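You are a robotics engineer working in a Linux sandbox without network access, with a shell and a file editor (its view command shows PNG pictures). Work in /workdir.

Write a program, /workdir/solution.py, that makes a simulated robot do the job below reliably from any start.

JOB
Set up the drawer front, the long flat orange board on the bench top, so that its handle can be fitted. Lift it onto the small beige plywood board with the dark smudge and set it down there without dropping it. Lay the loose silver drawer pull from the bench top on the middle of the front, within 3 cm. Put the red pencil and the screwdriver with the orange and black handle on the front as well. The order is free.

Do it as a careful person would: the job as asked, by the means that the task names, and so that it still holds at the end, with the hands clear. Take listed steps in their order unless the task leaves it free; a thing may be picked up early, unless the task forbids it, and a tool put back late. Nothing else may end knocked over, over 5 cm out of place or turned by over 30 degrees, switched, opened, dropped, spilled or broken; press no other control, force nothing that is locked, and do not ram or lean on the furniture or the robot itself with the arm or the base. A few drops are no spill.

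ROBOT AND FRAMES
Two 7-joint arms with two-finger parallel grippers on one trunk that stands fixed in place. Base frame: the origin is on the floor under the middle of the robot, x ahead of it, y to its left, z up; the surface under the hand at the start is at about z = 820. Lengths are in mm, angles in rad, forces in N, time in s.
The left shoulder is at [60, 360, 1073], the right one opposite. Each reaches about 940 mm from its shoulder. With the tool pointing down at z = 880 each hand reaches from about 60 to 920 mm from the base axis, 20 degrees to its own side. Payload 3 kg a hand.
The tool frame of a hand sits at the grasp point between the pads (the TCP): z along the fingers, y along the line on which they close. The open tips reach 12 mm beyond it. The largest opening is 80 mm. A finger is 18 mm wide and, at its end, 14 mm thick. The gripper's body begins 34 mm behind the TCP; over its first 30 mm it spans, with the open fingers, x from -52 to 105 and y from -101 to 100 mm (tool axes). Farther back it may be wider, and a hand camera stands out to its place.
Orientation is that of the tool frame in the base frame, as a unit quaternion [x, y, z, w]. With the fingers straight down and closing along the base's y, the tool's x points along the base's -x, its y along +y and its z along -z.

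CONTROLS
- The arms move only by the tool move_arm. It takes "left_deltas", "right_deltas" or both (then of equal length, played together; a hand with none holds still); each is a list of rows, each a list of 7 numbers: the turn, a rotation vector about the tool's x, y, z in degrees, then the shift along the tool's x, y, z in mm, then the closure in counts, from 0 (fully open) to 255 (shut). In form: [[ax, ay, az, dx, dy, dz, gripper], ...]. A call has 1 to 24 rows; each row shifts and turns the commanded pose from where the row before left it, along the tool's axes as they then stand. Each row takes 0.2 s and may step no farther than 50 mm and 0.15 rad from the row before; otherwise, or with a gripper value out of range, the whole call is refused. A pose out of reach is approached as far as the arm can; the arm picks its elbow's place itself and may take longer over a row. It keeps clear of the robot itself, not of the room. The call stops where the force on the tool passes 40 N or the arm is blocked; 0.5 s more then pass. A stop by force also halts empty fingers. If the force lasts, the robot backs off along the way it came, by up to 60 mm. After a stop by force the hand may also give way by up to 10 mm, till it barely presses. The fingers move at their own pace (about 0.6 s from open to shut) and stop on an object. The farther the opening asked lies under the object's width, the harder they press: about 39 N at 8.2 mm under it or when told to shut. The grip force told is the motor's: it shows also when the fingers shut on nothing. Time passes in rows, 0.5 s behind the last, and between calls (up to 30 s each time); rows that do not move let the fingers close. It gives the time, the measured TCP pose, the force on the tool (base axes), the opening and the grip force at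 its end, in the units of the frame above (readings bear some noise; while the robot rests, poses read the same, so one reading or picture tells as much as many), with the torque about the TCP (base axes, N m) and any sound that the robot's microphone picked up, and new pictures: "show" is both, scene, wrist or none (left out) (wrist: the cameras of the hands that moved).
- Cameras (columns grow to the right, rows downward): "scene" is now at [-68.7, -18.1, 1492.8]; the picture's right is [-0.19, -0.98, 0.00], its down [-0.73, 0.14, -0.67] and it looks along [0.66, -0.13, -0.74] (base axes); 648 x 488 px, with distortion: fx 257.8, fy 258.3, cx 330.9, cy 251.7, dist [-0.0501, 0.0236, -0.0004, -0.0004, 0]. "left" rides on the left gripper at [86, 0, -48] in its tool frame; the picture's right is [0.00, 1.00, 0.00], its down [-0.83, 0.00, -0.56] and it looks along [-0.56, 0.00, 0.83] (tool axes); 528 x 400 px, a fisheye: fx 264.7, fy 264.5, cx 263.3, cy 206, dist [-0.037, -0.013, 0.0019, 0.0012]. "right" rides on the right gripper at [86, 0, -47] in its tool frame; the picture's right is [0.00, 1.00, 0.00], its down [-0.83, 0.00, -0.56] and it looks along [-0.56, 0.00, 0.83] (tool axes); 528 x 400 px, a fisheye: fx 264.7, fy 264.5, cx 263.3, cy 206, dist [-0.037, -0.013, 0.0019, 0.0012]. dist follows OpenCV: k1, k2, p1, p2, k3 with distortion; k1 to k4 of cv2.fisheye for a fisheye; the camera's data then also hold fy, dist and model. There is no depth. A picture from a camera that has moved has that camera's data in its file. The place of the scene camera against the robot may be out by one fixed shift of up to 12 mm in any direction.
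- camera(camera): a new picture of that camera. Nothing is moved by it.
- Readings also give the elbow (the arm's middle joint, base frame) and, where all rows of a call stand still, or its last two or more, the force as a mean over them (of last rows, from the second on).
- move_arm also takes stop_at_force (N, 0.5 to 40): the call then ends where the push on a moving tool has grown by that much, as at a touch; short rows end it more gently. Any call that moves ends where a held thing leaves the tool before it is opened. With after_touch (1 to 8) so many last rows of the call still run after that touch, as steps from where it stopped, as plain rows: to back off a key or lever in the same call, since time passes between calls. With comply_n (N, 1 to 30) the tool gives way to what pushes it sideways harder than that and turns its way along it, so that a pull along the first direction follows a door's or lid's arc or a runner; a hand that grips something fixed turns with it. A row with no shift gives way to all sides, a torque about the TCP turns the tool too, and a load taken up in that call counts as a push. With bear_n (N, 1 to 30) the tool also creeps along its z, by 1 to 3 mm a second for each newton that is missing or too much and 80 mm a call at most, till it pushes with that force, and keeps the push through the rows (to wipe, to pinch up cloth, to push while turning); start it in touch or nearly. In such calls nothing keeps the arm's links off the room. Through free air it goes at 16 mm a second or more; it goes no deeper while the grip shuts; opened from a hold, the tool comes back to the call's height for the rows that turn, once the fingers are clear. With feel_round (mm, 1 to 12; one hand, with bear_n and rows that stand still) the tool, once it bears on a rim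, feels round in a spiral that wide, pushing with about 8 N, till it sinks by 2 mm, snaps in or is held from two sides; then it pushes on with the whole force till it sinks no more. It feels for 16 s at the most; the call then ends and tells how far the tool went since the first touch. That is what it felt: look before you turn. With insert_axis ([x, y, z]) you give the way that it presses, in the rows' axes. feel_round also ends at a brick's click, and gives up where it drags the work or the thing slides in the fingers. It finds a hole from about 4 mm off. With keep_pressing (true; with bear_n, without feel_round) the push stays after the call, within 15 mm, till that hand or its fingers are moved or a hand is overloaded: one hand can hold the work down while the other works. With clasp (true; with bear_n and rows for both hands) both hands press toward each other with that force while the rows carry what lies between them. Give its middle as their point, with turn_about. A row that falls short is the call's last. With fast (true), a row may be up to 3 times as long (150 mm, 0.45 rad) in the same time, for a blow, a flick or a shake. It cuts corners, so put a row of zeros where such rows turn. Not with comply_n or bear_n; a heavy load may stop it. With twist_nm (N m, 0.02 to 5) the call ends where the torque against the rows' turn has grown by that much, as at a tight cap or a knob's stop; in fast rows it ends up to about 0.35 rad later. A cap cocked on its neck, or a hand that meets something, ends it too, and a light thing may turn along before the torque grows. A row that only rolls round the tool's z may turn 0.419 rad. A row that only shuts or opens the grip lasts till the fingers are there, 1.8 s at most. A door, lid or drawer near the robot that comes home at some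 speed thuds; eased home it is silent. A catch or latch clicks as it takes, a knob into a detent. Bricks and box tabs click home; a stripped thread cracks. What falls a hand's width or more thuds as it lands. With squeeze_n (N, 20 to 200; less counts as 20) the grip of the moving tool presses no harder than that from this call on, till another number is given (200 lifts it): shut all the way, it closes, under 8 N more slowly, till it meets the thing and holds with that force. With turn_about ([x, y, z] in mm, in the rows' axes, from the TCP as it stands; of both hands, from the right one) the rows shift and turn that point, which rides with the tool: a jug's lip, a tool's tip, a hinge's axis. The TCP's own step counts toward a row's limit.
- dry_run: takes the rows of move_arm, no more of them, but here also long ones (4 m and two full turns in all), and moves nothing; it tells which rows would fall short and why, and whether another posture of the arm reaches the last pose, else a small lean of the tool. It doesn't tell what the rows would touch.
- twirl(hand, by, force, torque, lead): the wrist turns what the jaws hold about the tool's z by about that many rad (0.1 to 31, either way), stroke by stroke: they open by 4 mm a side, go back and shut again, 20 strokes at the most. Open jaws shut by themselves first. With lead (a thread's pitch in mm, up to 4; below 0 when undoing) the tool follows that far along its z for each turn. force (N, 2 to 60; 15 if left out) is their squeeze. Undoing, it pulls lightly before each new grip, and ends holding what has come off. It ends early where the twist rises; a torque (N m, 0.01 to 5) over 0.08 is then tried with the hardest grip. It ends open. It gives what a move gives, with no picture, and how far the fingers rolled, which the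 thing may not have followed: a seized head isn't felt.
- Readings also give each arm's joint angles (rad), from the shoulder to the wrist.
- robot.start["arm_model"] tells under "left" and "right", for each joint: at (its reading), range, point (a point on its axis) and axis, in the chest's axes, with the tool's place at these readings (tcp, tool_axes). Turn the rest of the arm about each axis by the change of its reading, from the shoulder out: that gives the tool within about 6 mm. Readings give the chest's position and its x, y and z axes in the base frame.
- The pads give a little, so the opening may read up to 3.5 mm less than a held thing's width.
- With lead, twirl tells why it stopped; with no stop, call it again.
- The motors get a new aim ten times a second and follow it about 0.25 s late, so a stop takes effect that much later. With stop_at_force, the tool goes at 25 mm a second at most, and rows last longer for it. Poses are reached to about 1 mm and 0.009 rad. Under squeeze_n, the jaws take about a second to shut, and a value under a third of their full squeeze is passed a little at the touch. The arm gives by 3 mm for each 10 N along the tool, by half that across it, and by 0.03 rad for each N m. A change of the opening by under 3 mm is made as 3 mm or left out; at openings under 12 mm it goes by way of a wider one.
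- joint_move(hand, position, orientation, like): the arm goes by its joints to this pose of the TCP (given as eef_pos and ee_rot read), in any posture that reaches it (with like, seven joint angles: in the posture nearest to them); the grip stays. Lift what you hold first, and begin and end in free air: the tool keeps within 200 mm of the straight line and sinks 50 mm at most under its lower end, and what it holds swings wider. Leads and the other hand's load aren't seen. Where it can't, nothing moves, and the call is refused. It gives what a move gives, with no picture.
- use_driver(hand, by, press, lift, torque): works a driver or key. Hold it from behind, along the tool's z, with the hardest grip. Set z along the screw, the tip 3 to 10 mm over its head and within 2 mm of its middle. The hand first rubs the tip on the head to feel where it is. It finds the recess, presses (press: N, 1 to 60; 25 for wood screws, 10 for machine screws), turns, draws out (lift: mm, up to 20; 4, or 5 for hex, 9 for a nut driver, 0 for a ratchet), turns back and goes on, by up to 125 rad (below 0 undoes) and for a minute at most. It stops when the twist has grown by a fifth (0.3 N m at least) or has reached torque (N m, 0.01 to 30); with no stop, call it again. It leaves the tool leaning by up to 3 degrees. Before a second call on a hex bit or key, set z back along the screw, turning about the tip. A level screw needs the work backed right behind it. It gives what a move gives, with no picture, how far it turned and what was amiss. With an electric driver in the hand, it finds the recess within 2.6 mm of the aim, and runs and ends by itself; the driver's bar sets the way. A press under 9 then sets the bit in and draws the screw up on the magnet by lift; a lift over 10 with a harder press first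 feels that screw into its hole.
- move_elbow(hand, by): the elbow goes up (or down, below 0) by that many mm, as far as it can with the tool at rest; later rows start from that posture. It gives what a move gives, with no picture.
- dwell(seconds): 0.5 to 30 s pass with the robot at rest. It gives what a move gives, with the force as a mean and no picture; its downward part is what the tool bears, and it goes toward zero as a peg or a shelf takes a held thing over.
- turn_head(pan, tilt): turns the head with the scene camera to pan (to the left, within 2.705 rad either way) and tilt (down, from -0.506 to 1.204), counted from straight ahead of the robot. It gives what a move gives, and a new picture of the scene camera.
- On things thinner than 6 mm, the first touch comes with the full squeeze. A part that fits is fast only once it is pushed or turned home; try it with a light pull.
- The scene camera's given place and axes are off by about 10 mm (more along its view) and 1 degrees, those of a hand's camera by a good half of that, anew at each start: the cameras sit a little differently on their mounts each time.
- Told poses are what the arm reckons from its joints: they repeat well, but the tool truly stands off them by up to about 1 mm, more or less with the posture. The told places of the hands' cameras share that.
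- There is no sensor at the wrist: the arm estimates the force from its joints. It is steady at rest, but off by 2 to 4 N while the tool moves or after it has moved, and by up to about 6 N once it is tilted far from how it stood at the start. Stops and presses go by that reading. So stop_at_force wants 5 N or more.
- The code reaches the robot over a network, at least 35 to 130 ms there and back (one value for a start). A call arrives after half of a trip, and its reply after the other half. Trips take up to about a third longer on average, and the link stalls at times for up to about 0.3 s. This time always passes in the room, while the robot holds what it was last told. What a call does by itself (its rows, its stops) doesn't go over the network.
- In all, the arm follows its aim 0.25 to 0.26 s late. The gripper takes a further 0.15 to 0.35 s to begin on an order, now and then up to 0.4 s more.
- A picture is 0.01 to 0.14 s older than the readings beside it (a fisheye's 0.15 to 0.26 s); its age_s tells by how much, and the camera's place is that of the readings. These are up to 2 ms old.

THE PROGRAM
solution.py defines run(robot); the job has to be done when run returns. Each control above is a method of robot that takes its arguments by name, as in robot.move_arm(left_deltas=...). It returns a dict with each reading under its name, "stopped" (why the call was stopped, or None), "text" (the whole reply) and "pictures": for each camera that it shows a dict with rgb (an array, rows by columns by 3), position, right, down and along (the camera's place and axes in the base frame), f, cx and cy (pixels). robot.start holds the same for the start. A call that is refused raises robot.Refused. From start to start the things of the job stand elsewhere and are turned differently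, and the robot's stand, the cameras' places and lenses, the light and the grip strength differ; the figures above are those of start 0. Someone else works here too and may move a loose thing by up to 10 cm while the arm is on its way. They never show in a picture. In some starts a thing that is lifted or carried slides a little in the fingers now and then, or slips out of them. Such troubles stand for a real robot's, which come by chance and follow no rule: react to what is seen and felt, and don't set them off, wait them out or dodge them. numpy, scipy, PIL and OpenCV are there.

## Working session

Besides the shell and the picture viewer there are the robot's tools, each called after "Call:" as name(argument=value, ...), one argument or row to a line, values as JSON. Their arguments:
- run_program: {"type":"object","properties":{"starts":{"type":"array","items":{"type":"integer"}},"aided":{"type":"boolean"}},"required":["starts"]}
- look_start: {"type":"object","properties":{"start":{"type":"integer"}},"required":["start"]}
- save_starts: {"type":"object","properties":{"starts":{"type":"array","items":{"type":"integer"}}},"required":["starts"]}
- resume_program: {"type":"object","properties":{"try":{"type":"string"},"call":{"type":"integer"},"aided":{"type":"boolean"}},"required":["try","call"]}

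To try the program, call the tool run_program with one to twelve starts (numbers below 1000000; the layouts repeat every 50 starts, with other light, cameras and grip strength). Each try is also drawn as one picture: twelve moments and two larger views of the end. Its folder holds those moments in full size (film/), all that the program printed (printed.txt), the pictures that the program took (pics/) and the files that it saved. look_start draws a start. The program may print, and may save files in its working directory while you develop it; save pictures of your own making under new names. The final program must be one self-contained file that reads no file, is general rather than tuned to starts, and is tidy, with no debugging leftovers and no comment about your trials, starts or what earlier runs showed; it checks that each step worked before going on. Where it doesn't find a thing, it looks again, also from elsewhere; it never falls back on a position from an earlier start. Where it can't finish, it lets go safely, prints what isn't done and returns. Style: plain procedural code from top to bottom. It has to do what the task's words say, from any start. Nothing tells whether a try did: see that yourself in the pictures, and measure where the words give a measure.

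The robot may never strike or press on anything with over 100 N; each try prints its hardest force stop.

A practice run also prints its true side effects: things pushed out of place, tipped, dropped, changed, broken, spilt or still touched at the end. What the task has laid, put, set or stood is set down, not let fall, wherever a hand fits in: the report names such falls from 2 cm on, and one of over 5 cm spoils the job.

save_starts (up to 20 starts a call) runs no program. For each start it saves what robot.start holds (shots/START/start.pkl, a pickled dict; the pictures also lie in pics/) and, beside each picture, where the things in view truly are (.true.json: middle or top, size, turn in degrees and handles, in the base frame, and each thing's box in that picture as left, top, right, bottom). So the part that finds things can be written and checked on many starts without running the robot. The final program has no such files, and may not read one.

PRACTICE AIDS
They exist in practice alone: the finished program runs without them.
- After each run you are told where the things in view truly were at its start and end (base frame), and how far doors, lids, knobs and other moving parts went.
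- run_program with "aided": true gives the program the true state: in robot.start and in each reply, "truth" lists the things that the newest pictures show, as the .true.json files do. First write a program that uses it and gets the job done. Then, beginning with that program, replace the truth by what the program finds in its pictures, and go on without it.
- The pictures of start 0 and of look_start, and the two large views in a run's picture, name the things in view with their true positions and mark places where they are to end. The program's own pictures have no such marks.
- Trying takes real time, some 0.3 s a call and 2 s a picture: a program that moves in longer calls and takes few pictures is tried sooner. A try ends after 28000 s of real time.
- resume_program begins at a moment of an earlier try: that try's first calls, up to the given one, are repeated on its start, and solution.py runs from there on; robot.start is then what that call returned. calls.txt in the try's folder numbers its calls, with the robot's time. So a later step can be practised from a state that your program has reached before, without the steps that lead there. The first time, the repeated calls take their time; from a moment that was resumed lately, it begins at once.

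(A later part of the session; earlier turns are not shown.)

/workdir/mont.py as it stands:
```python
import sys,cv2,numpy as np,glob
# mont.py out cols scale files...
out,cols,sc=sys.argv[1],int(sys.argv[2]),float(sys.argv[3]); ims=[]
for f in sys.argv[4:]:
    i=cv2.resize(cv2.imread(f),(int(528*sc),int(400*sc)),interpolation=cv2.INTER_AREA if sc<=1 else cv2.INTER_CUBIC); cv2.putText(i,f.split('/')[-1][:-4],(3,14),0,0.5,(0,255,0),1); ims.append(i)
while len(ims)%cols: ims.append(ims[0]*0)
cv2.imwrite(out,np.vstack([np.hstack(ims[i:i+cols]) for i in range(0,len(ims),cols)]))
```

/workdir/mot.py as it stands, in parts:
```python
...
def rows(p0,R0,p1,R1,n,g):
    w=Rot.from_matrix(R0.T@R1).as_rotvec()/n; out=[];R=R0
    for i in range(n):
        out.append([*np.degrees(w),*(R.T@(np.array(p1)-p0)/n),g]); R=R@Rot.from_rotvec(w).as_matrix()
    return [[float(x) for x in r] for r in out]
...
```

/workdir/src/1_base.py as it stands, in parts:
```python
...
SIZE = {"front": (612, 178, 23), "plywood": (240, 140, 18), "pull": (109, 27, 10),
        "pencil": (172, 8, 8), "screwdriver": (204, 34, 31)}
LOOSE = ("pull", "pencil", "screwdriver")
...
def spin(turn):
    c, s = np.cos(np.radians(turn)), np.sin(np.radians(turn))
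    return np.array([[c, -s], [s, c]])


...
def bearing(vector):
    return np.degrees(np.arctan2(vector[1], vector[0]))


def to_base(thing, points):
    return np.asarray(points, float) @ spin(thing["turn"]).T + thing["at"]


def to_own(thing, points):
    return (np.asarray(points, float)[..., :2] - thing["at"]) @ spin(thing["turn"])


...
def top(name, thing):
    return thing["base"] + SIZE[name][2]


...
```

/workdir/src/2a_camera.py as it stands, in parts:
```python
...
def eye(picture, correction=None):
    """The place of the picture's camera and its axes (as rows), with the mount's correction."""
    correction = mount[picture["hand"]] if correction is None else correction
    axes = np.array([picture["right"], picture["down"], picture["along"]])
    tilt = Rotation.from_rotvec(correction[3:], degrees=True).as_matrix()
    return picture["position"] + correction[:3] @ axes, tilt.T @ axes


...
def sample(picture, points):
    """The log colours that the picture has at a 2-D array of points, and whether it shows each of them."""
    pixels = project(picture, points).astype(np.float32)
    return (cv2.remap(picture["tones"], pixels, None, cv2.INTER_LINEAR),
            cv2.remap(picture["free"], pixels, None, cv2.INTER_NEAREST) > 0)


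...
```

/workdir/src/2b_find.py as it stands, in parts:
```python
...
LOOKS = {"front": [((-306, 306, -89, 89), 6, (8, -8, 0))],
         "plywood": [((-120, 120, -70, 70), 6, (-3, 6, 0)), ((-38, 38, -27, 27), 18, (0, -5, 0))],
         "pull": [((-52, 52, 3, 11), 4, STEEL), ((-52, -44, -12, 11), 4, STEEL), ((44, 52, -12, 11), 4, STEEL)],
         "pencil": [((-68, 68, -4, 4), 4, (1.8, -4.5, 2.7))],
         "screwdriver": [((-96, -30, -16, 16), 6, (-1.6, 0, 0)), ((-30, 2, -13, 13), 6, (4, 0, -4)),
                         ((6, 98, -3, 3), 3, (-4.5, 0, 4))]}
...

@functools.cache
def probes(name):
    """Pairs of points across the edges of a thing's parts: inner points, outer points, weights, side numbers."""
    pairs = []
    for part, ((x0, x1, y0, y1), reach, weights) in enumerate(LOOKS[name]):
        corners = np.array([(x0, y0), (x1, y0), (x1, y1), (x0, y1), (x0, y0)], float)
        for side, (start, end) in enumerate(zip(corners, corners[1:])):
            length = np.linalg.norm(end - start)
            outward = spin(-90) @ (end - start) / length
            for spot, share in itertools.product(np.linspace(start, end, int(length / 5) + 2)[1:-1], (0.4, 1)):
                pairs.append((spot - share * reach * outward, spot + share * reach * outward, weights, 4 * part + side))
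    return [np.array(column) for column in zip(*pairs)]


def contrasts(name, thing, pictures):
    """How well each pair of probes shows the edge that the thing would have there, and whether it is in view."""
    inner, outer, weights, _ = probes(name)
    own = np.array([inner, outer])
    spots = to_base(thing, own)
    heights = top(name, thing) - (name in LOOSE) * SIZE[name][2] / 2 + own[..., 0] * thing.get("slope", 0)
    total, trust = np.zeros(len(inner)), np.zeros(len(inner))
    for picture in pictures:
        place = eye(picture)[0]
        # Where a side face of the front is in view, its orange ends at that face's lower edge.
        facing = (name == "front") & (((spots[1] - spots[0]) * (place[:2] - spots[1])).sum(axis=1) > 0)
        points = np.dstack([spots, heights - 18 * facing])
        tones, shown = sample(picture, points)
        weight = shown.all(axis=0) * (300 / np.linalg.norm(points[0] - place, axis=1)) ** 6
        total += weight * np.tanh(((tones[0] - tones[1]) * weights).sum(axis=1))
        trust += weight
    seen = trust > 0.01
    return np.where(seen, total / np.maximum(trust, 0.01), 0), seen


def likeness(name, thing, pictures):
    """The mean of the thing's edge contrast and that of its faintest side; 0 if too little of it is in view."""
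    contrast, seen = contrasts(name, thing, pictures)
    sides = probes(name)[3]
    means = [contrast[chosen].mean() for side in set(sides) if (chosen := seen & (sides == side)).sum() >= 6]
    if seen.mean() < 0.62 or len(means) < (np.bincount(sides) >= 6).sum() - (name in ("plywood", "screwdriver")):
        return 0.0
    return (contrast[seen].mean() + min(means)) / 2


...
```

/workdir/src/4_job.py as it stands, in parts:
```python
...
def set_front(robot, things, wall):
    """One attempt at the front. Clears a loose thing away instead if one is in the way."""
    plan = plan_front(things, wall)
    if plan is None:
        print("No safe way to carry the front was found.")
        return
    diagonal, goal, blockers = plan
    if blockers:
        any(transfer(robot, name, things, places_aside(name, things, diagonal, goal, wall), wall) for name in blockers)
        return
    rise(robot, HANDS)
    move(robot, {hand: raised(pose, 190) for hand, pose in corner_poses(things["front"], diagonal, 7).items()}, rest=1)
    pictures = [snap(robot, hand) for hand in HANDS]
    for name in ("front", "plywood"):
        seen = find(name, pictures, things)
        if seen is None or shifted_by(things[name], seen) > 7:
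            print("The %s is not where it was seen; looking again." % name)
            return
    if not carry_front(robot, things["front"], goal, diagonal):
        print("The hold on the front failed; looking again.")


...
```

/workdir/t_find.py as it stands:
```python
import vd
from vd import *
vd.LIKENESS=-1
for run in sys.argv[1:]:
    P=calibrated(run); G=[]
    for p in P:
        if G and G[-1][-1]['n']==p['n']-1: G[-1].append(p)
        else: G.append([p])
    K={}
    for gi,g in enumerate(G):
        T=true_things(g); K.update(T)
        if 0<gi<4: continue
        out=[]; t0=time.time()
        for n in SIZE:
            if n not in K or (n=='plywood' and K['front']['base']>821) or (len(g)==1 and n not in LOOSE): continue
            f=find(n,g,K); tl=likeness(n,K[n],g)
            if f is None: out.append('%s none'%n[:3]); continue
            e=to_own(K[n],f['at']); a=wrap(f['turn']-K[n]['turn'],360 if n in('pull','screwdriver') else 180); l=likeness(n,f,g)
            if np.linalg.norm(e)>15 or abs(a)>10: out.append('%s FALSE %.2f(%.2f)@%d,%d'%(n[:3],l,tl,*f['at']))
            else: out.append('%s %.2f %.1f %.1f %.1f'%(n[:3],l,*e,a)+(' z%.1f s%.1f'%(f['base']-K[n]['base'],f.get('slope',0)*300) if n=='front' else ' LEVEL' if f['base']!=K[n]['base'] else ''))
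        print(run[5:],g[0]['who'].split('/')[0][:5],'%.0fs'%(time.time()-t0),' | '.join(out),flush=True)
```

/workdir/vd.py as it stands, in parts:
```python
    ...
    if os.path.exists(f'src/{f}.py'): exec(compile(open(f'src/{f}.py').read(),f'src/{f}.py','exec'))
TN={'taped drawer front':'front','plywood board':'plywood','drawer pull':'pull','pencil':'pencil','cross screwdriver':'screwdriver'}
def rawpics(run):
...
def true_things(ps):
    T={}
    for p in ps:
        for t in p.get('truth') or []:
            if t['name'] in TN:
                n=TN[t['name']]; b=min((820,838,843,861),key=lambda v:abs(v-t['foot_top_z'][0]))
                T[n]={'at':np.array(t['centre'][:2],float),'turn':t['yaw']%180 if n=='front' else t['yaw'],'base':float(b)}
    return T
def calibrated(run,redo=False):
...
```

```bash
cd /workdir && cat > t_crop2.py <<'E'
from vd import *
name='screwdriver'; tiles=[]
for run in sys.argv[1:]:
    P=calibrated(run); mine=[]
    for k,p in enumerate(P):
        T=true_things([p])
        if name not in T or p['hand']!='left': continue
        t=T[name]
        if not(k in(0,2) or k==len(P)-2 or ('transfer' in p['who'] and np.linalg.norm(p['aim']['left'][:2]-t['at'])<70)): continue
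        g=np.dstack(np.meshgrid(np.arange(-120,120,.75),np.arange(-33,33,.75)))
        pts=np.dstack([to_base(t,g),np.full(g.shape[:2],t['base']+SIZE[name][2]/2)])
        tones,ok=sample(p,pts); im=np.clip(np.exp(tones)-6,0,255); im[~ok]*=.6; im=np.ascontiguousarray(im.astype('u1')[:,:,::-1])
        for x in (-102,-96,-30,2,102):
            for y in(-17,17): cv2.circle(im,(int(160+x/.75),int(44+y/.75)),1,(0,255,0),-1)
        cv2.putText(im,run[9:]+' '+os.path.basename(p['file'])[:-4],(2,10),0,.35,(255,255,255)); mine.append(im)
    tiles.append(np.hstack((mine+[mine[0]*0]*5)[:5]))
cv2.imwrite('v/a.png',np.vstack(tiles))
E
python3 t_crop2.py runs/012_start1 runs/013_start*
cat > t_crop3.py <<'E'
from vd import *
P=calibrated(sys.argv[1]); rows=[]
for p in P[8:14]:
    t=true_things([p])['front']; g=np.dstack(np.meshgrid(np.arange(-340,340,.9),np.arange(-115,115,.9)))
    pts=np.dstack([to_base(t,g),np.full(g.shape[:2],t['base']+23)])
    tones,ok=sample(p,pts); im=np.clip(np.exp(tones)-6,0,255); im[~ok]*=.6; im=np.ascontiguousarray(im.astype('u1')[:,:,::-1])
    a=np.clip((tones[...,0]-tones[...,1]-.2)*600,0,255).astype('u1'); a=cv2.cvtColor(a,cv2.COLOR_GRAY2BGR)
    for i in(im,a):
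        for x,y in [(x,y) for x in np.linspace(-306,306,13) for y in(-89,89)]+[(x,y) for x in(-306,306) for y in (-45,0,45)]: cv2.circle(i,(int(round((340+x)/.9)),int(round((115+y)/.9))),1,(0,255,0),-1)
    rows.append(np.hstack([im,a]))
cv2.imwrite('v/b.png',np.vstack(rows))
E
python3 t_crop3.py runs/013_start8
```

```text
(no output)
```

View /workdir/v/a.png

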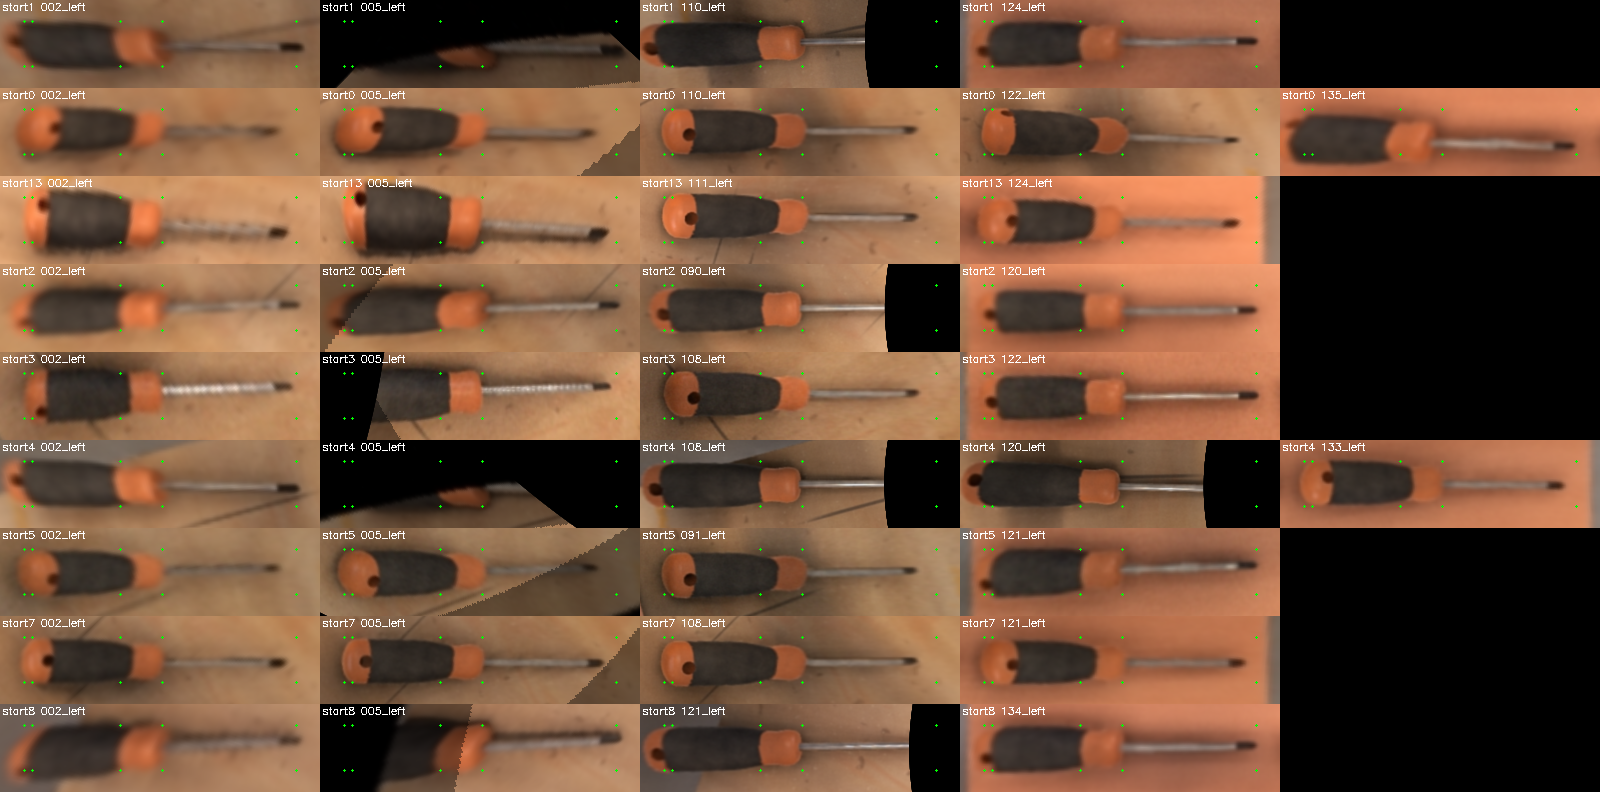

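View /workdir/v/b.png

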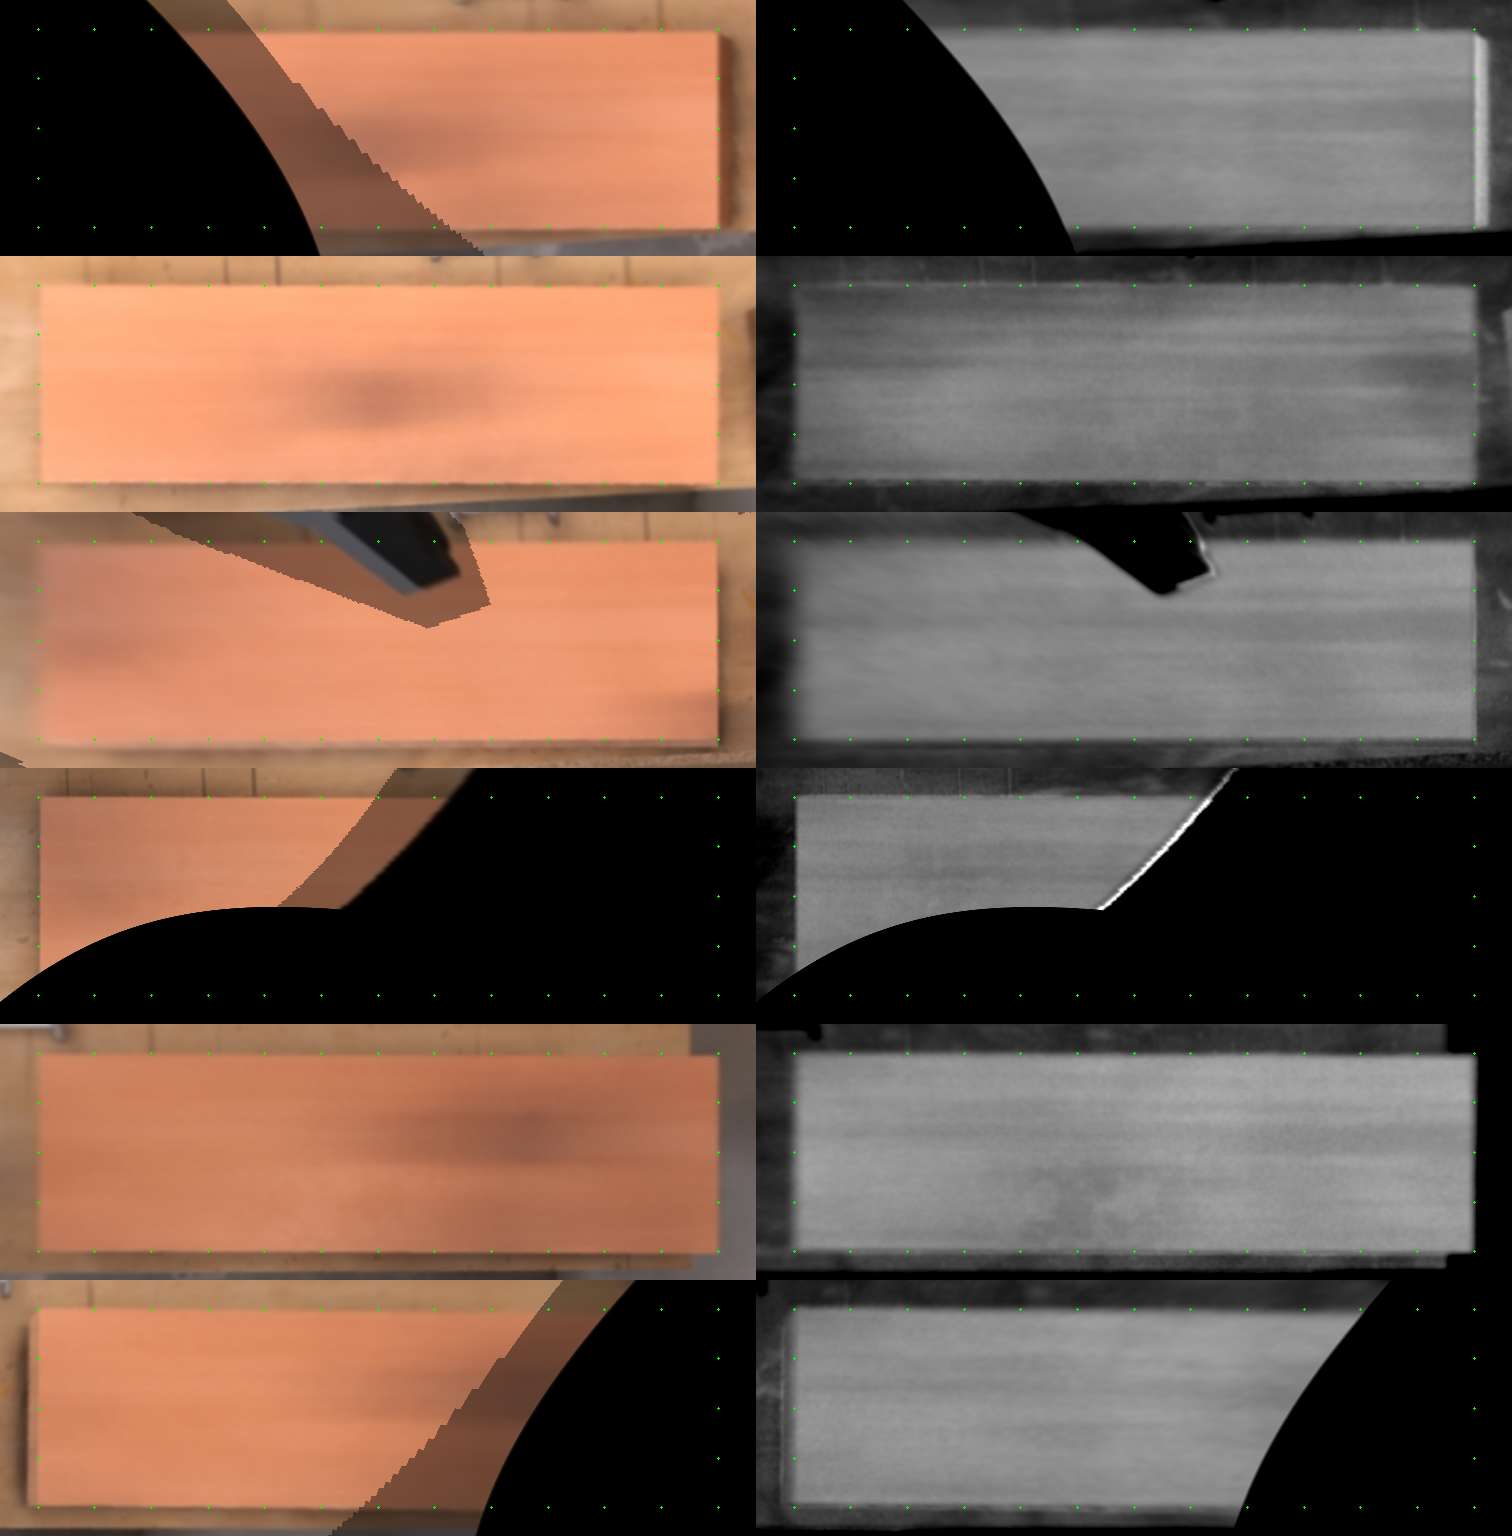

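```bash
cd /workdir && python3 - <<'E'
s=open('src/2b_find.py').read()
a=s.index('@functools.cache'); b=s.index('def likeness')
s=s[:a]+'''@functools.cache
def probes(name):
    """Pairs of points across the edges of a thing's parts: inner points, outer points, weights, side numbers."""
    pairs = []
    for part, ((x0, x1, y0, y1), reach, weights) in enumerate(LOOKS[name]):
        corners = np.array([(x0, y0), (x1, y0), (x1, y1), (x0, y1), (x0, y0)], float)
        for side, (start, end) in enumerate(zip(corners, corners[1:]), 4 * part):
            length = np.linalg.norm(end - start)
            outward = reach * spin(-90) @ (end - start) / length
            for spot, share in itertools.product(np.linspace(start, end, int(length / 5) + 2)[1:-1], (0.4, 1)):
                pairs.append((spot - share * outward, spot + share * outward, weights, side))
    return [np.array(column) for column in zip(*pairs)]


def probe_points(name, thing, place):
    """The probes in the base frame, and which pairs of them are of use to a camera at that place."""
    inner, outer, _, sides = probes(name)
    own, camera, over = np.array([inner, outer]), to_own(thing, place), place[2] - top(name, thing)
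    heights = top(name, thing) - (name in LOOSE) * SIZE[name][2] / 2 + own[..., 0] * thing.get("slope", 0)
    useful = np.ones(len(sides), bool)
    if name == "front":
        # A side face in view blurs the edge of the top face.
        outward = (outer - inner) / np.linalg.norm(outer - inner, axis=1, keepdims=True)
        useful = (outward * (camera - outer)).sum(axis=1) < 0.15 * over
    if name == "screwdriver":
        # It is round, so its bands bulge toward the camera, and it slopes down to its tip.
        bulge = np.isin(sides, (1, 3, 7)) * np.sqrt(np.maximum(15 ** 2 - own[..., 1] ** 2, 0))
        section = np.dstack([own[..., 1], bulge]) @ spin(bearing((camera[1], over)) - 90).T
        own[..., 1], heights = section[..., 0], heights + section[..., 1] - 0.07 * (own[..., 0] + 55)
    return np.dstack([to_base(thing, own), heights]), useful


def contrasts(name, thing, pictures):
    """How well each pair of probes shows the edge that the thing would have there, and whether it is in view."""
    total, trust = 0, 0
    for picture in pictures:
        place = eye(picture)[0]
        points, useful = probe_points(name, thing, place)
        tones, shown = sample(picture, points)
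        weight = (useful & shown.all(axis=0)) * (300 / np.linalg.norm(points[0] - place, axis=1)) ** 6
        total = total + weight * np.tanh(((tones[0] - tones[1]) * probes(name)[2]).sum(axis=1))
        trust = trust + weight
    seen = trust > 0.01
    return np.where(seen, total / np.maximum(trust, 0.01), 0), seen


'''+s[b:]
s=s.replace("((-96, -30, -16, 16), 6, (-1.6, 0, 0)), ((-30, 2, -13, 13), 6, (4, 0, -4))","((-86, -23, -16, 16), 6, (-1.6, 0, 0)), ((-23, 2, -13, 13), 6, (4, 0, -4))")
open('src/2b_find.py','w').write(s)
E
sed -i 's/if 0<gi<4: continue/if 0<gi<4 or (gi>8 and len(g)==2 and gi<len(G)-1): continue/' t_find.py
export OMP_NUM_THREADS=1 OPENBLAS_NUM_THREADS=1
(python3 t_find.py runs/013_start{0,2,3,4} > v/o1.txt 2>&1 &  python3 t_find.py runs/013_start{5,7,8,13} runs/012_start1 > v/o2.txt 2>&1; wait); cat v/o1.txt v/o2.txt | sed 's/^01._start//; s/[a-z]* FALSE 0\.[01].(-*0\.[01].)@[-0-9,]*/-/g'
```

```text
0 calib 6s - | ply 0.67 -0.0 -0.3 -0.1 | pul 0.34 -1.4 -1.0 0.4 | pen 0.66 6.5 -1.7 -0.4 | scr 0.48 -1.2 -1.9 -0.6
0 w 6s fro 0.67 -1.8 -0.4 0.4 z1.6 s2.1 | ply 0.71 0.6 -0.9 -0.2 | pul FALSE 0.13(0.23)@417,-255 | pen 0.56 6.7 -0.8 -0.5 | scr 0.37 0.9 -2.7 -0.6
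0 set_f 4s fro FALSE 0.20(0.00)@468,-329 | ply 0.64 1.0 -1.0 -0.3 | - | pen FALSE 0.26(0.35)@833,-710 | -
0 w 5s fro 0.64 1.0 0.7 -0.6 z0.8 s-1.0 | pul FALSE 0.13(0.21)@786,-414 | pen 0.55 7.0 -1.1 -0.3 | scr 0.35 0.7 -2.6 -0.5
0 trans 1s pul 0.58 -2.7 -0.2 0.1 | pen 0.75 -1.4 0.6 -0.0 | -
0 w 6s fro 0.64 1.0 1.0 -0.7 z0.7 s-1.1 | pul 0.64 0.2 -1.5 0.0 | pen 0.54 7.9 -1.3 -0.3 | scr 0.36 0.7 -2.8 -0.8
0 trans 1s - | pen 0.85 7.5 -1.0 -0.4 | -
0 trans 1s - | - | scr 0.54 0.7 -0.9 -0.5
0 trans 1s - | - | scr 0.54 1.1 3.4 1.8
0 w 6s fro 0.62 0.1 1.0 -0.6 z1.2 s-0.7 | pul 0.64 0.3 -1.5 0.1 | pen 0.64 5.1 -1.4 0.1 | scr 0.67 -1.1 3.8 2.9 LEVEL
2 calib 5s - | ply FALSE 0.40(0.00)@694,-686 | pul 0.44 0.1 -1.7 -0.2 | pen 0.68 6.7 -1.0 0.0 | scr 0.63 -1.5 1.0 -0.6
2 w 6s fro 0.59 -2.8 -0.7 0.7 z2.5 s4.0 | ply 0.66 0.5 1.2 -0.3 | pul 0.43 -0.3 -1.5 -0.2 | pen 0.60 5.0 -1.0 -0.0 | scr 0.56 -2.3 0.5 -0.1
2 set_f 4s fro FALSE 0.20(0.00)@391,-653 | ply 0.63 1.6 1.5 -0.2 | pul 0.42 -1.0 0.0 0.5 | pen FALSE 0.45(0.00)@693,194 | -
2 w 5s fro 0.60 -1.5 -1.4 0.2 z0.9 s2.4 | pul 0.43 0.0 -1.2 -0.2 | pen 0.61 4.9 -1.1 0.0 | scr 0.54 -2.1 1.0 -0.3
2 trans 1s - | pen 0.84 8.1 -0.4 0.0 | scr FALSE 0.26(0.67)@794,338
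2 w 5s fro 0.60 -4.3 -1.0 0.2 z1.2 s3.0 | pul 0.42 0.7 -1.2 -0.1 | pen 0.63 4.0 1.5 -0.4 | scr 0.56 -0.5 0.3 -0.2
2 trans 1s - | - | scr 0.67 -3.8 0.1 -0.7
2 w 5s fro 0.59 -2.8 -1.3 0.1 z1.6 s2.0 | pul 0.43 0.4 -1.4 -0.0 | pen 0.63 4.2 1.0 -0.7 | scr 0.70 -1.0 1.9 -0.4
3 calib 6s - | ply FALSE 0.34(0.33)@745,-636 | pul 0.46 -1.5 -1.4 0.5 | pen 0.74 5.6 1.4 0.1 | scr 0.74 -0.9 -2.1 0.5
3 w 7s fro 0.67 -2.5 -0.2 0.3 z2.0 s4.1 | ply 0.69 -0.7 0.0 -0.4 | pul 0.34 -1.9 -0.0 0.3 | pen 0.68 4.7 1.5 0.1 | scr FALSE 0.21(0.62)@674,431
3 set_f 5s - | ply 0.68 -0.9 -0.5 -0.5 | pul 0.26 1.0 0.6 -0.0 | pen 0.55 -0.6 1.4 0.3 | scr FALSE 0.17(0.57)@349,-422
3 w 6s fro 0.70 1.2 0.9 -0.6 z1.9 s-0.6 | pul 0.34 -1.8 -0.3 -0.4 | pen 0.68 4.8 1.5 -0.1 | scr FALSE 0.19(0.69)@676,431
3 trans 1s pul 0.53 2.3 -2.1 -0.1 | - | -
3 w 6s fro 0.72 -0.5 0.9 -0.6 z2.3 s0.8 | pul 0.60 1.7 -1.9 -0.4 | pen 0.67 4.3 2.4 -0.1 | scr 0.73 -0.0 -1.5 0.3
3 trans 1s - | pen 0.85 3.1 1.4 -0.0 | -
3 trans 1s - | - | scr 0.46 3.7 -1.7 -0.2
3 w 6s fro 0.72 -0.4 1.5 -0.7 z2.1 s-0.4 | pul 0.61 2.1 -2.5 -0.6 | pen 0.70 4.0 1.4 0.3 | scr 0.67 0.7 0.4 -0.5
4 calib 6s - | ply FALSE 0.35(0.00)@744,-641 | pul 0.40 -0.5 0.3 0.1 | pen 0.76 7.5 0.1 0.0 | scr 0.67 -4.6 -0.6 -0.8
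4 w 7s fro 0.51 -3.9 0.7 0.4 z3.9 s4.9 | ply 0.73 0.1 -1.3 -0.3 | pul 0.33 -0.9 0.8 0.2 | pen 0.67 7.8 0.1 -0.0 | scr 0.62 -4.9 -0.1 -0.7
4 set_f 5s - | ply 0.61 0.2 -1.5 0.2 | pul 0.32 2.1 5.6 -0.2 | pen FALSE 0.28(0.19)@779,-552 | scr FALSE 0.21(0.00)@371,-154
4 w 6s fro 0.71 -1.4 -1.0 0.5 z2.0 s0.6 | pul 0.28 -1.0 1.4 0.1 | pen 0.66 8.4 0.7 -0.0 | scr 0.60 -6.3 -0.2 -0.9
4 trans 1s pul 0.53 3.0 1.0 -0.6 | - | -
4 w 6s fro 0.72 1.4 -0.5 0.3 z1.8 s-1.4 | pul 0.66 0.2 -0.8 -1.0 | pen 0.66 8.0 -0.2 -0.2 | scr FALSE 0.18(0.53)@518,156
4 trans 1s - | pen 0.84 7.6 -0.1 -0.2 | scr 0.74 -2.8 -0.3 -0.8
4 trans 1s - | - | scr 0.81 -4.3 -0.0 -0.5
4 trans 1s - | - | scr 0.78 -4.9 1.6 1.4
4 w 6s fro 0.72 -0.4 -1.1 -0.5 z2.3 s-0.3 | pul 0.66 0.7 -0.4 -0.5 | pen 0.69 6.2 0.7 -0.1 | scr 0.69 -1.0 -0.7 0.6
5 calib 6s - | ply 0.60 -1.4 -0.2 0.4 | pul 0.21 -1.0 -1.9 1.0 | pen 0.67 5.7 -1.2 0.1 | scr 0.55 -1.3 -0.4 -0.3
5 w 6s fro 0.68 -1.0 1.2 0.1 z3.0 s2.7 | ply 0.67 -1.5 -0.3 0.2 | pul 0.22 -0.2 -3.6 0.5 | pen 0.57 5.8 -1.7 -0.6 | scr 0.41 0.1 -1.1 -0.1
5 set_f 4s fro FALSE 0.20(0.00)@467,-329 | ply 0.71 0.6 0.4 0.1 | - | pen FALSE 0.20(0.41)@832,-553 | -
5 w 5s fro 0.66 0.1 0.5 0.3 z0.8 s0.9 | pul 0.23 0.2 -2.7 0.6 | pen 0.57 5.1 -1.2 -0.3 | scr 0.43 0.7 -0.4 0.0
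5 trans 1s pul 0.17 -12.7 -4.0 0.4 | pen 0.86 9.7 -1.4 -0.5 | -
5 w 5s fro 0.67 3.9 0.9 0.0 z1.1 s-2.3 | pul 0.25 -0.2 -3.2 0.5 | pen 0.52 5.6 -0.6 0.7 | scr 0.43 1.0 -0.8 -0.3
5 trans 1s - | - | scr 0.48 1.8 1.1 -1.0
5 w 5s fro 0.69 1.7 0.8 0.2 z0.6 s-1.1 | pul FALSE 0.23(0.14)@590,303 | pen 0.56 5.1 -0.9 0.8 | scr 0.72 -1.7 -1.0 -0.5
7 calib 6s - | ply FALSE 0.33(0.00)@696,-697 | pul 0.41 -1.1 -2.0 0.2 | pen 0.69 6.4 -0.6 -0.2 | scr 0.63 -1.7 1.1 -0.6
7 w 6s fro 0.57 -5.9 -0.5 0.4 z4.2 s6.1 | ply 0.73 0.5 1.2 0.1 | pul 0.35 -1.7 -1.7 0.4 | pen 0.70 5.3 -1.0 0.1 | scr 0.60 -1.3 1.4 -0.7
7 set_f 4s fro FALSE 0.23(0.00)@372,-279 | ply 0.63 1.6 -1.2 -0.1 | - | pen FALSE 0.23(0.00)@733,-498 | scr FALSE 0.17(-0.26)@305,-121
7 w 6s fro 0.65 5.5 0.9 -0.0 z2.5 s-4.1 | pul 0.38 -1.5 -1.9 0.2 | pen 0.67 3.7 -0.5 0.0 | scr 0.58 -0.0 1.8 -0.1
7 trans 1s pul 0.57 2.0 -2.5 -0.5 | - | -
7 w 6s fro 0.66 3.4 1.3 -0.0 z2.9 s-1.8 | pul 0.68 -1.0 -3.2 0.3 | pen 0.69 4.6 -1.0 -0.2 | scr 0.58 -1.0 2.3 -0.5
7 trans 1s - | pen 0.86 6.9 -0.2 -0.4 | -
7 trans 1s - | - | scr 0.55 0.5 2.3 -0.3
7 w 6s fro 0.66 1.8 0.9 0.3 z2.6 s-1.5 | pul 0.66 -0.2 -2.6 0.2 | pen 0.69 6.1 -0.6 0.6 | scr 0.52 0.6 1.4 -0.0
8 calib 6s fro 0.61 2.8 -2.6 0.2 z-1.0 s-0.7 | ply 0.67 -0.0 -0.2 -0.7 | pul 0.44 -2.1 -0.9 -0.0 | pen 0.72 5.6 -1.1 -0.7 | scr 0.63 -1.6 1.1 -0.1
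8 w 7s fro 0.49 3.2 -1.6 0.3 z1.8 s-1.5 | ply 0.65 -0.0 0.1 -0.7 | pul 0.39 -1.5 -0.2 0.3 | pen 0.65 5.1 -0.8 -0.7 | -
8 set_f 5s - | ply 0.67 0.8 -2.3 -0.7 | - | pen FALSE 0.29(0.17)@827,-552 | -
8 w 6s fro 0.67 0.7 1.4 0.5 z1.4 s0.6 | pul 0.33 -1.7 -0.4 0.1 | pen 0.66 4.8 -0.4 -0.7 | -
8 trans 1s pul 0.45 -1.9 -0.5 -0.5 | - | -
8 w 6s fro 0.68 -0.0 0.9 0.5 z1.8 s1.9 | pul 0.60 -1.3 -1.1 0.1 | pen 0.64 6.0 -1.0 -0.7 | -
8 trans 1s pul FALSE 0.24(0.00)@842,345 | pen 0.87 3.0 0.5 -0.5 | -
8 trans 1s pul FALSE 0.18(-0.26)@583,466 | pen 0.84 0.3 -0.4 -0.6 | -
8 trans 1s - | - | scr 0.81 -3.3 -0.8 -0.9
8 w 6s fro 0.68 0.8 1.0 -0.5 z1.6 s0.1 | pul 0.60 -0.3 -1.0 -0.8 | pen 0.70 5.2 0.7 -0.2 | scr 0.70 -2.5 0.5 0.3
13 calib 6s - | ply 0.72 0.0 0.8 -0.0 | pul 0.43 -1.0 -0.6 0.3 | pen 0.73 5.1 -0.0 0.2 | scr 0.60 -2.5 0.6 -0.8
13 w 7s fro 0.34 -0.8 -0.8 0.3 z8.1 s-3.0 | ply 0.73 -1.5 1.0 -0.1 | pul 0.36 -2.1 0.8 0.3 | pen 0.66 4.9 1.8 -0.0 | scr FALSE 0.20(0.45)@824,170
13 set_f 5s - | ply 0.67 0.3 -0.0 0.1 | pul 0.49 -1.5 1.7 0.3 | pen 0.67 4.0 -0.6 1.2 | -
13 w 7s fro 0.59 1.0 -0.5 0.2 z1.8 s-1.0 | pul 0.35 -2.1 -1.1 0.8 | pen 0.67 4.4 -1.2 -0.2 | scr 0.55 -3.9 2.3 -1.6
13 trans 1s pul 0.53 1.4 -1.3 0.5 | - | -
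13 w 6s fro 0.56 2.2 -0.6 0.1 z2.0 s-2.3 | pul 0.62 0.6 -0.6 0.4 | pen 0.65 5.6 -1.2 0.2 | scr 0.56 -4.5 2.2 -1.6
13 trans 1s - | pen 0.86 5.5 0.6 0.3 | scr 0.75 -2.7 0.7 -1.3
13 trans 1s - | - | scr 0.50 2.7 -2.4 0.2
13 w 6s fro 0.65 -2.5 -0.5 0.8 z-0.2 s2.6 | pul 0.64 0.6 -0.9 0.5 | pen 0.72 5.3 1.7 0.7 | scr 0.49 -2.4 0.9 -0.5
1 calib 6s - | ply 0.69 -1.3 -0.5 -0.4 | pul 0.38 -1.7 -1.8 0.8 | pen 0.73 3.9 0.2 -0.2 | scr 0.61 -4.1 -0.6 -1.8
1 w 7s fro 0.66 -1.3 0.1 0.4 z2.0 s3.2 | ply 0.65 -0.6 -0.8 -0.0 | pul 0.32 -1.7 -2.7 0.3 | pen 0.70 2.9 0.4 -0.2 | -
1 set_f 5s fro FALSE 0.20(0.00)@465,-278 | ply 0.68 -0.5 0.4 0.1 | pul 0.30 -0.1 -0.7 -0.0 | pen FALSE 0.20(0.47)@832,-504 | -
1 w 6s fro 0.75 5.4 0.9 -0.3 z0.4 s-2.4 | pul 0.33 -2.2 -2.4 0.7 | pen 0.70 3.4 -0.1 -0.0 | -
1 trans 1s pul 0.56 -1.2 -3.8 -0.6 | - | -
1 w 6s fro 0.74 3.0 0.7 -0.3 z0.4 s-0.6 | pul 0.64 -1.0 -1.9 -0.5 | pen 0.70 2.8 0.9 -0.2 | -
1 trans 1s - | pen 0.86 3.5 -0.9 -0.2 | scr 0.72 -0.4 -1.5 -2.2
1 trans 1s - | - | scr 0.78 -2.1 -2.0 -1.3
1 w 6s fro 0.74 4.0 0.9 -0.2 z0.6 s-1.6 | pul 0.65 -0.7 -2.0 -0.8 | pen 0.68 6.4 1.3 0.4 | scr 0.73 -2.2 -0.6 -0.2
```

```bash
cd /workdir && python3 t_crop3.py runs/013_start13 && python3 mont.py v/a.png 3 1 runs/013_start{13,3,4}/pics/015_left.png runs/013_start{13,3,4}/pics/016_right.png
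```

```text
(no output)
```

View /workdir/v/a.png

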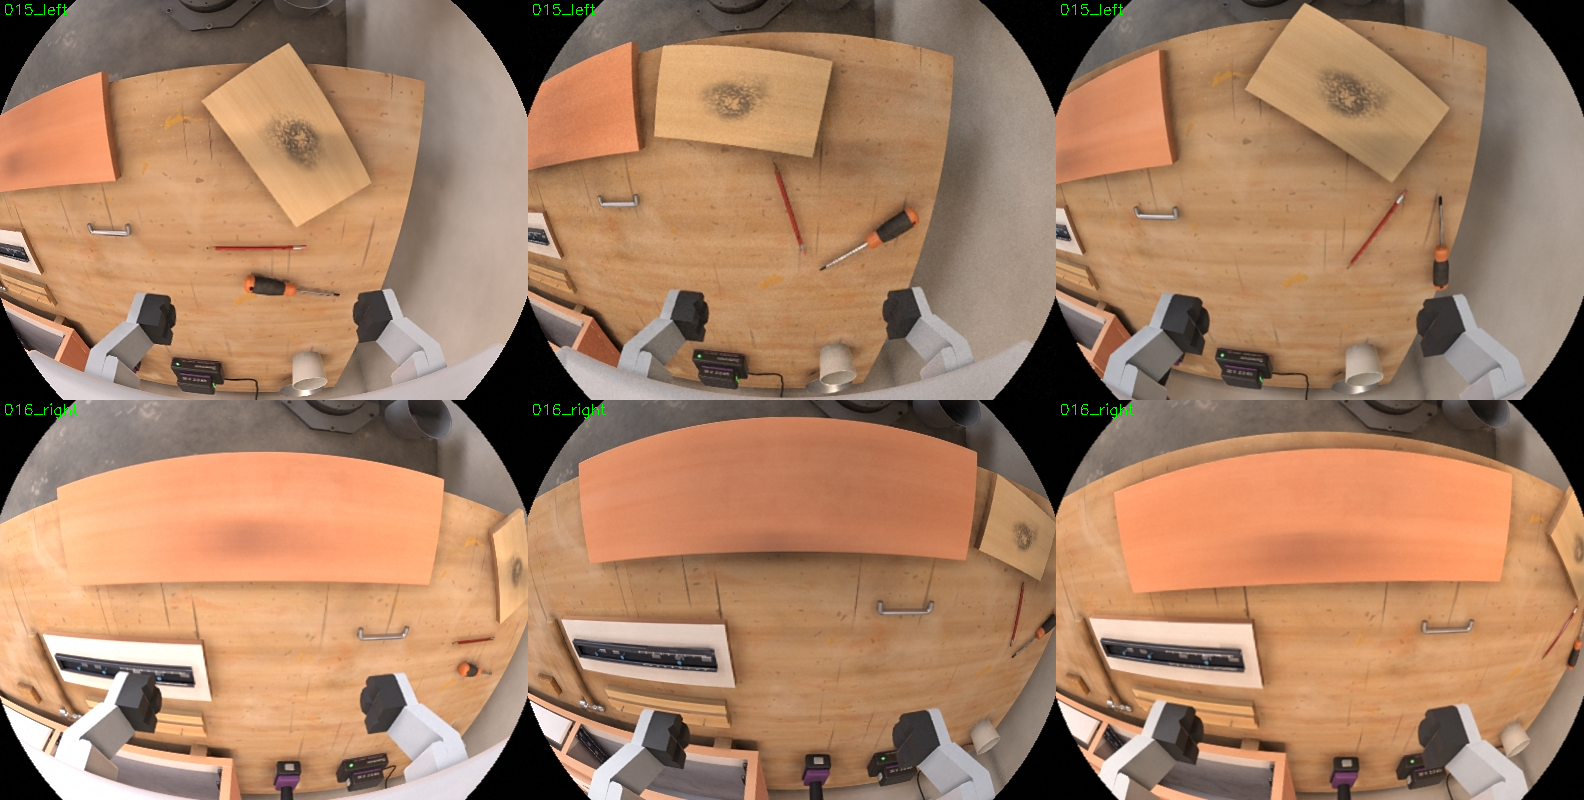

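```bash
cd /workdir && cat > t_wall.py <<'E'
from vd import *
ims=[]
for run in sys.argv[1:]:
    P=calibrated(run); p=P[6]; ys=np.arange(300,760,2.)
    g=np.dstack([*np.meshgrid(np.arange(600,950,5.),ys,indexing='ij')]); g=np.dstack([g,np.full(g.shape[:2],820.)])
    t,ok=sample(P[0],g); c=t[...,0]-t[...,2]; d=np.median((c[:,:-4]-c[:,4:])*(ok[:,:-4]&ok[:,4:]),axis=0); e=ys[d.argmax()+2]
    g=np.dstack([*np.meshgrid(np.arange(-500,100,5.),ys,indexing='ij')]); g=np.dstack([g,np.full(g.shape[:2],0.)])
    t,ok=sample(p,g); c=t[...,1]; d2=np.median(c[:,6:]-c[:,:-6],axis=0); w=ys[d2.argmax()+3]
    print(run,e,'%.2f'%d.max(),w,'%.2f'%d2.max(),w-e); ims.append(np.clip(np.exp(t),0,255).astype('u1')[:,:,::-1])
E
python3 t_wall.py runs/012_start1 runs/013_start*
python3 - <<'E'
import cv2,numpy as np
for s in range(30):
    print(s,[(int(np.median(i[100:260,150:380,2])),round(float((i[...,2]>252).mean()),3)) for h in('left','right') for i in [cv2.imread(f'/workdir/shots/{s}/pics/000_{h}.png')]],end='; ')
E
```

```text
runs/012_start1 522.0 0.24 306.0 0.00 -216.0
runs/013_start0 468.0 0.25 306.0 0.00 -162.0
runs/013_start13 470.0 0.24 306.0 0.00 -164.0
runs/013_start2 520.0 0.19 306.0 0.00 -214.0
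runs/013_start3 468.0 0.25 306.0 0.00 -162.0
runs/013_start4 470.0 0.22 306.0 0.00 -164.0
runs/013_start5 470.0 0.25 306.0 0.00 -164.0
runs/013_start7 522.0 0.19 306.0 0.00 -216.0
runs/013_start8 470.0 0.26 306.0 0.00 -164.0
0 [(214, 0.011), (171, 0.0)]; 1 [(169, 0.0), (171, 0.0)]; 2 [(186, 0.0), (207, 0.048)]; 3 [(205, 0.0), (179, 0.005)]; 4 [(180, 0.0), (213, 0.095)]; 5 [(145, 0.0), (194, 0.0)]; 6 [(175, 0.0), (212, 0.0)]; 7 [(168, 0.0), (179, 0.028)]; 8 [(190, 0.0), (191, 0.0)]; 9 [(216, 0.026), (191, 0.0)]; 10 [(172, 0.0), (175, 0.0)]; 11 [(194, 0.014), (213, 0.192)]; 12 [(198, 0.001), (182, 0.0)]; 13 [(213, 0.021), (242, 0.419)]; 14 [(192, 0.0), (190, 0.046)]; 15 [(181, 0.0), (184, 0.0)]; 16 [(175, 0.0), (169, 0.0)]; 17 [(182, 0.0), (177, 0.0)]; 18 [(179, 0.0), (198, 0.05)]; 19 [(168, 0.0), (155, 0.0)]; 20 [(194, 0.0), (171, 0.035)]; 21 [(177, 0.0), (192, 0.0)]; 22 [(188, 0.0), (212, 0.091)]; 23 [(181, 0.0), (162, 0.0)]; 24 [(185, 0.0), (187, 0.0)]; 25 [(168, 0.0), (171, 0.0)]; 26 [(165, 0.0), (192, 0.006)]; 27 [(206, 0.011), (177, 0.0)]; 28 [(180, 0.0), (194, 0.003)]; 29 [(200, 0.0), (213, 0.083)]; 
```

```bash
cd /workdir && cat > t_wall.py <<'E'
from vd import *
ims=[]
for run in sys.argv[1:]:
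    P=calibrated(run); p=P[6]; ys=np.arange(300,760,2.)
    g=np.dstack([*np.meshgrid(np.arange(600,950,5.),ys,indexing='ij')]); g=np.dstack([g,np.full(g.shape[:2],820.)])
    t,ok=sample(P[0],g); c=t[...,0]-t[...,2]; d=np.median((c[:,:-4]-c[:,4:])*(ok[:,:-4]&ok[:,4:]),axis=0); e=ys[d.argmax()+2]
    g=np.dstack([*np.meshgrid(np.arange(-250,400,3.),ys,indexing='ij')]); g=np.dstack([g,np.full(g.shape[:2],0.)])
    t,ok=sample(p,g); c=t[20:100,:,1]; d2=np.mean((c[:,6:]-c[:,:-6])*ok[20:100,6:],axis=0); w=ys[d2.argmax()+3]
    print(run,e,'%.2f'%d.max(),w,'%.2f'%d2.max(),w-e); i=np.clip(np.exp(t)*1.5,0,255).astype('u1')[:,:,::-1].copy(); i[::8,int((e+130-300)/2)]=(0,255,0); ims.append(i)
cv2.imwrite('v/a.png',np.hstack(ims[:7]))
E
python3 t_wall.py runs/012_start1 runs/013_start*
```

```text
runs/012_start1 522.0 0.24 652.0 0.33 130.0
runs/013_start0 468.0 0.25 598.0 0.32 130.0
runs/013_start13 470.0 0.24 598.0 0.36 128.0
runs/013_start2 520.0 0.19 646.0 0.19 126.0
runs/013_start3 468.0 0.25 598.0 0.31 130.0
runs/013_start4 470.0 0.22 596.0 0.25 126.0
runs/013_start5 470.0 0.25 600.0 0.28 130.0
runs/013_start7 522.0 0.19 646.0 0.26 124.0
runs/013_start8 470.0 0.26 600.0 0.35 130.0
```

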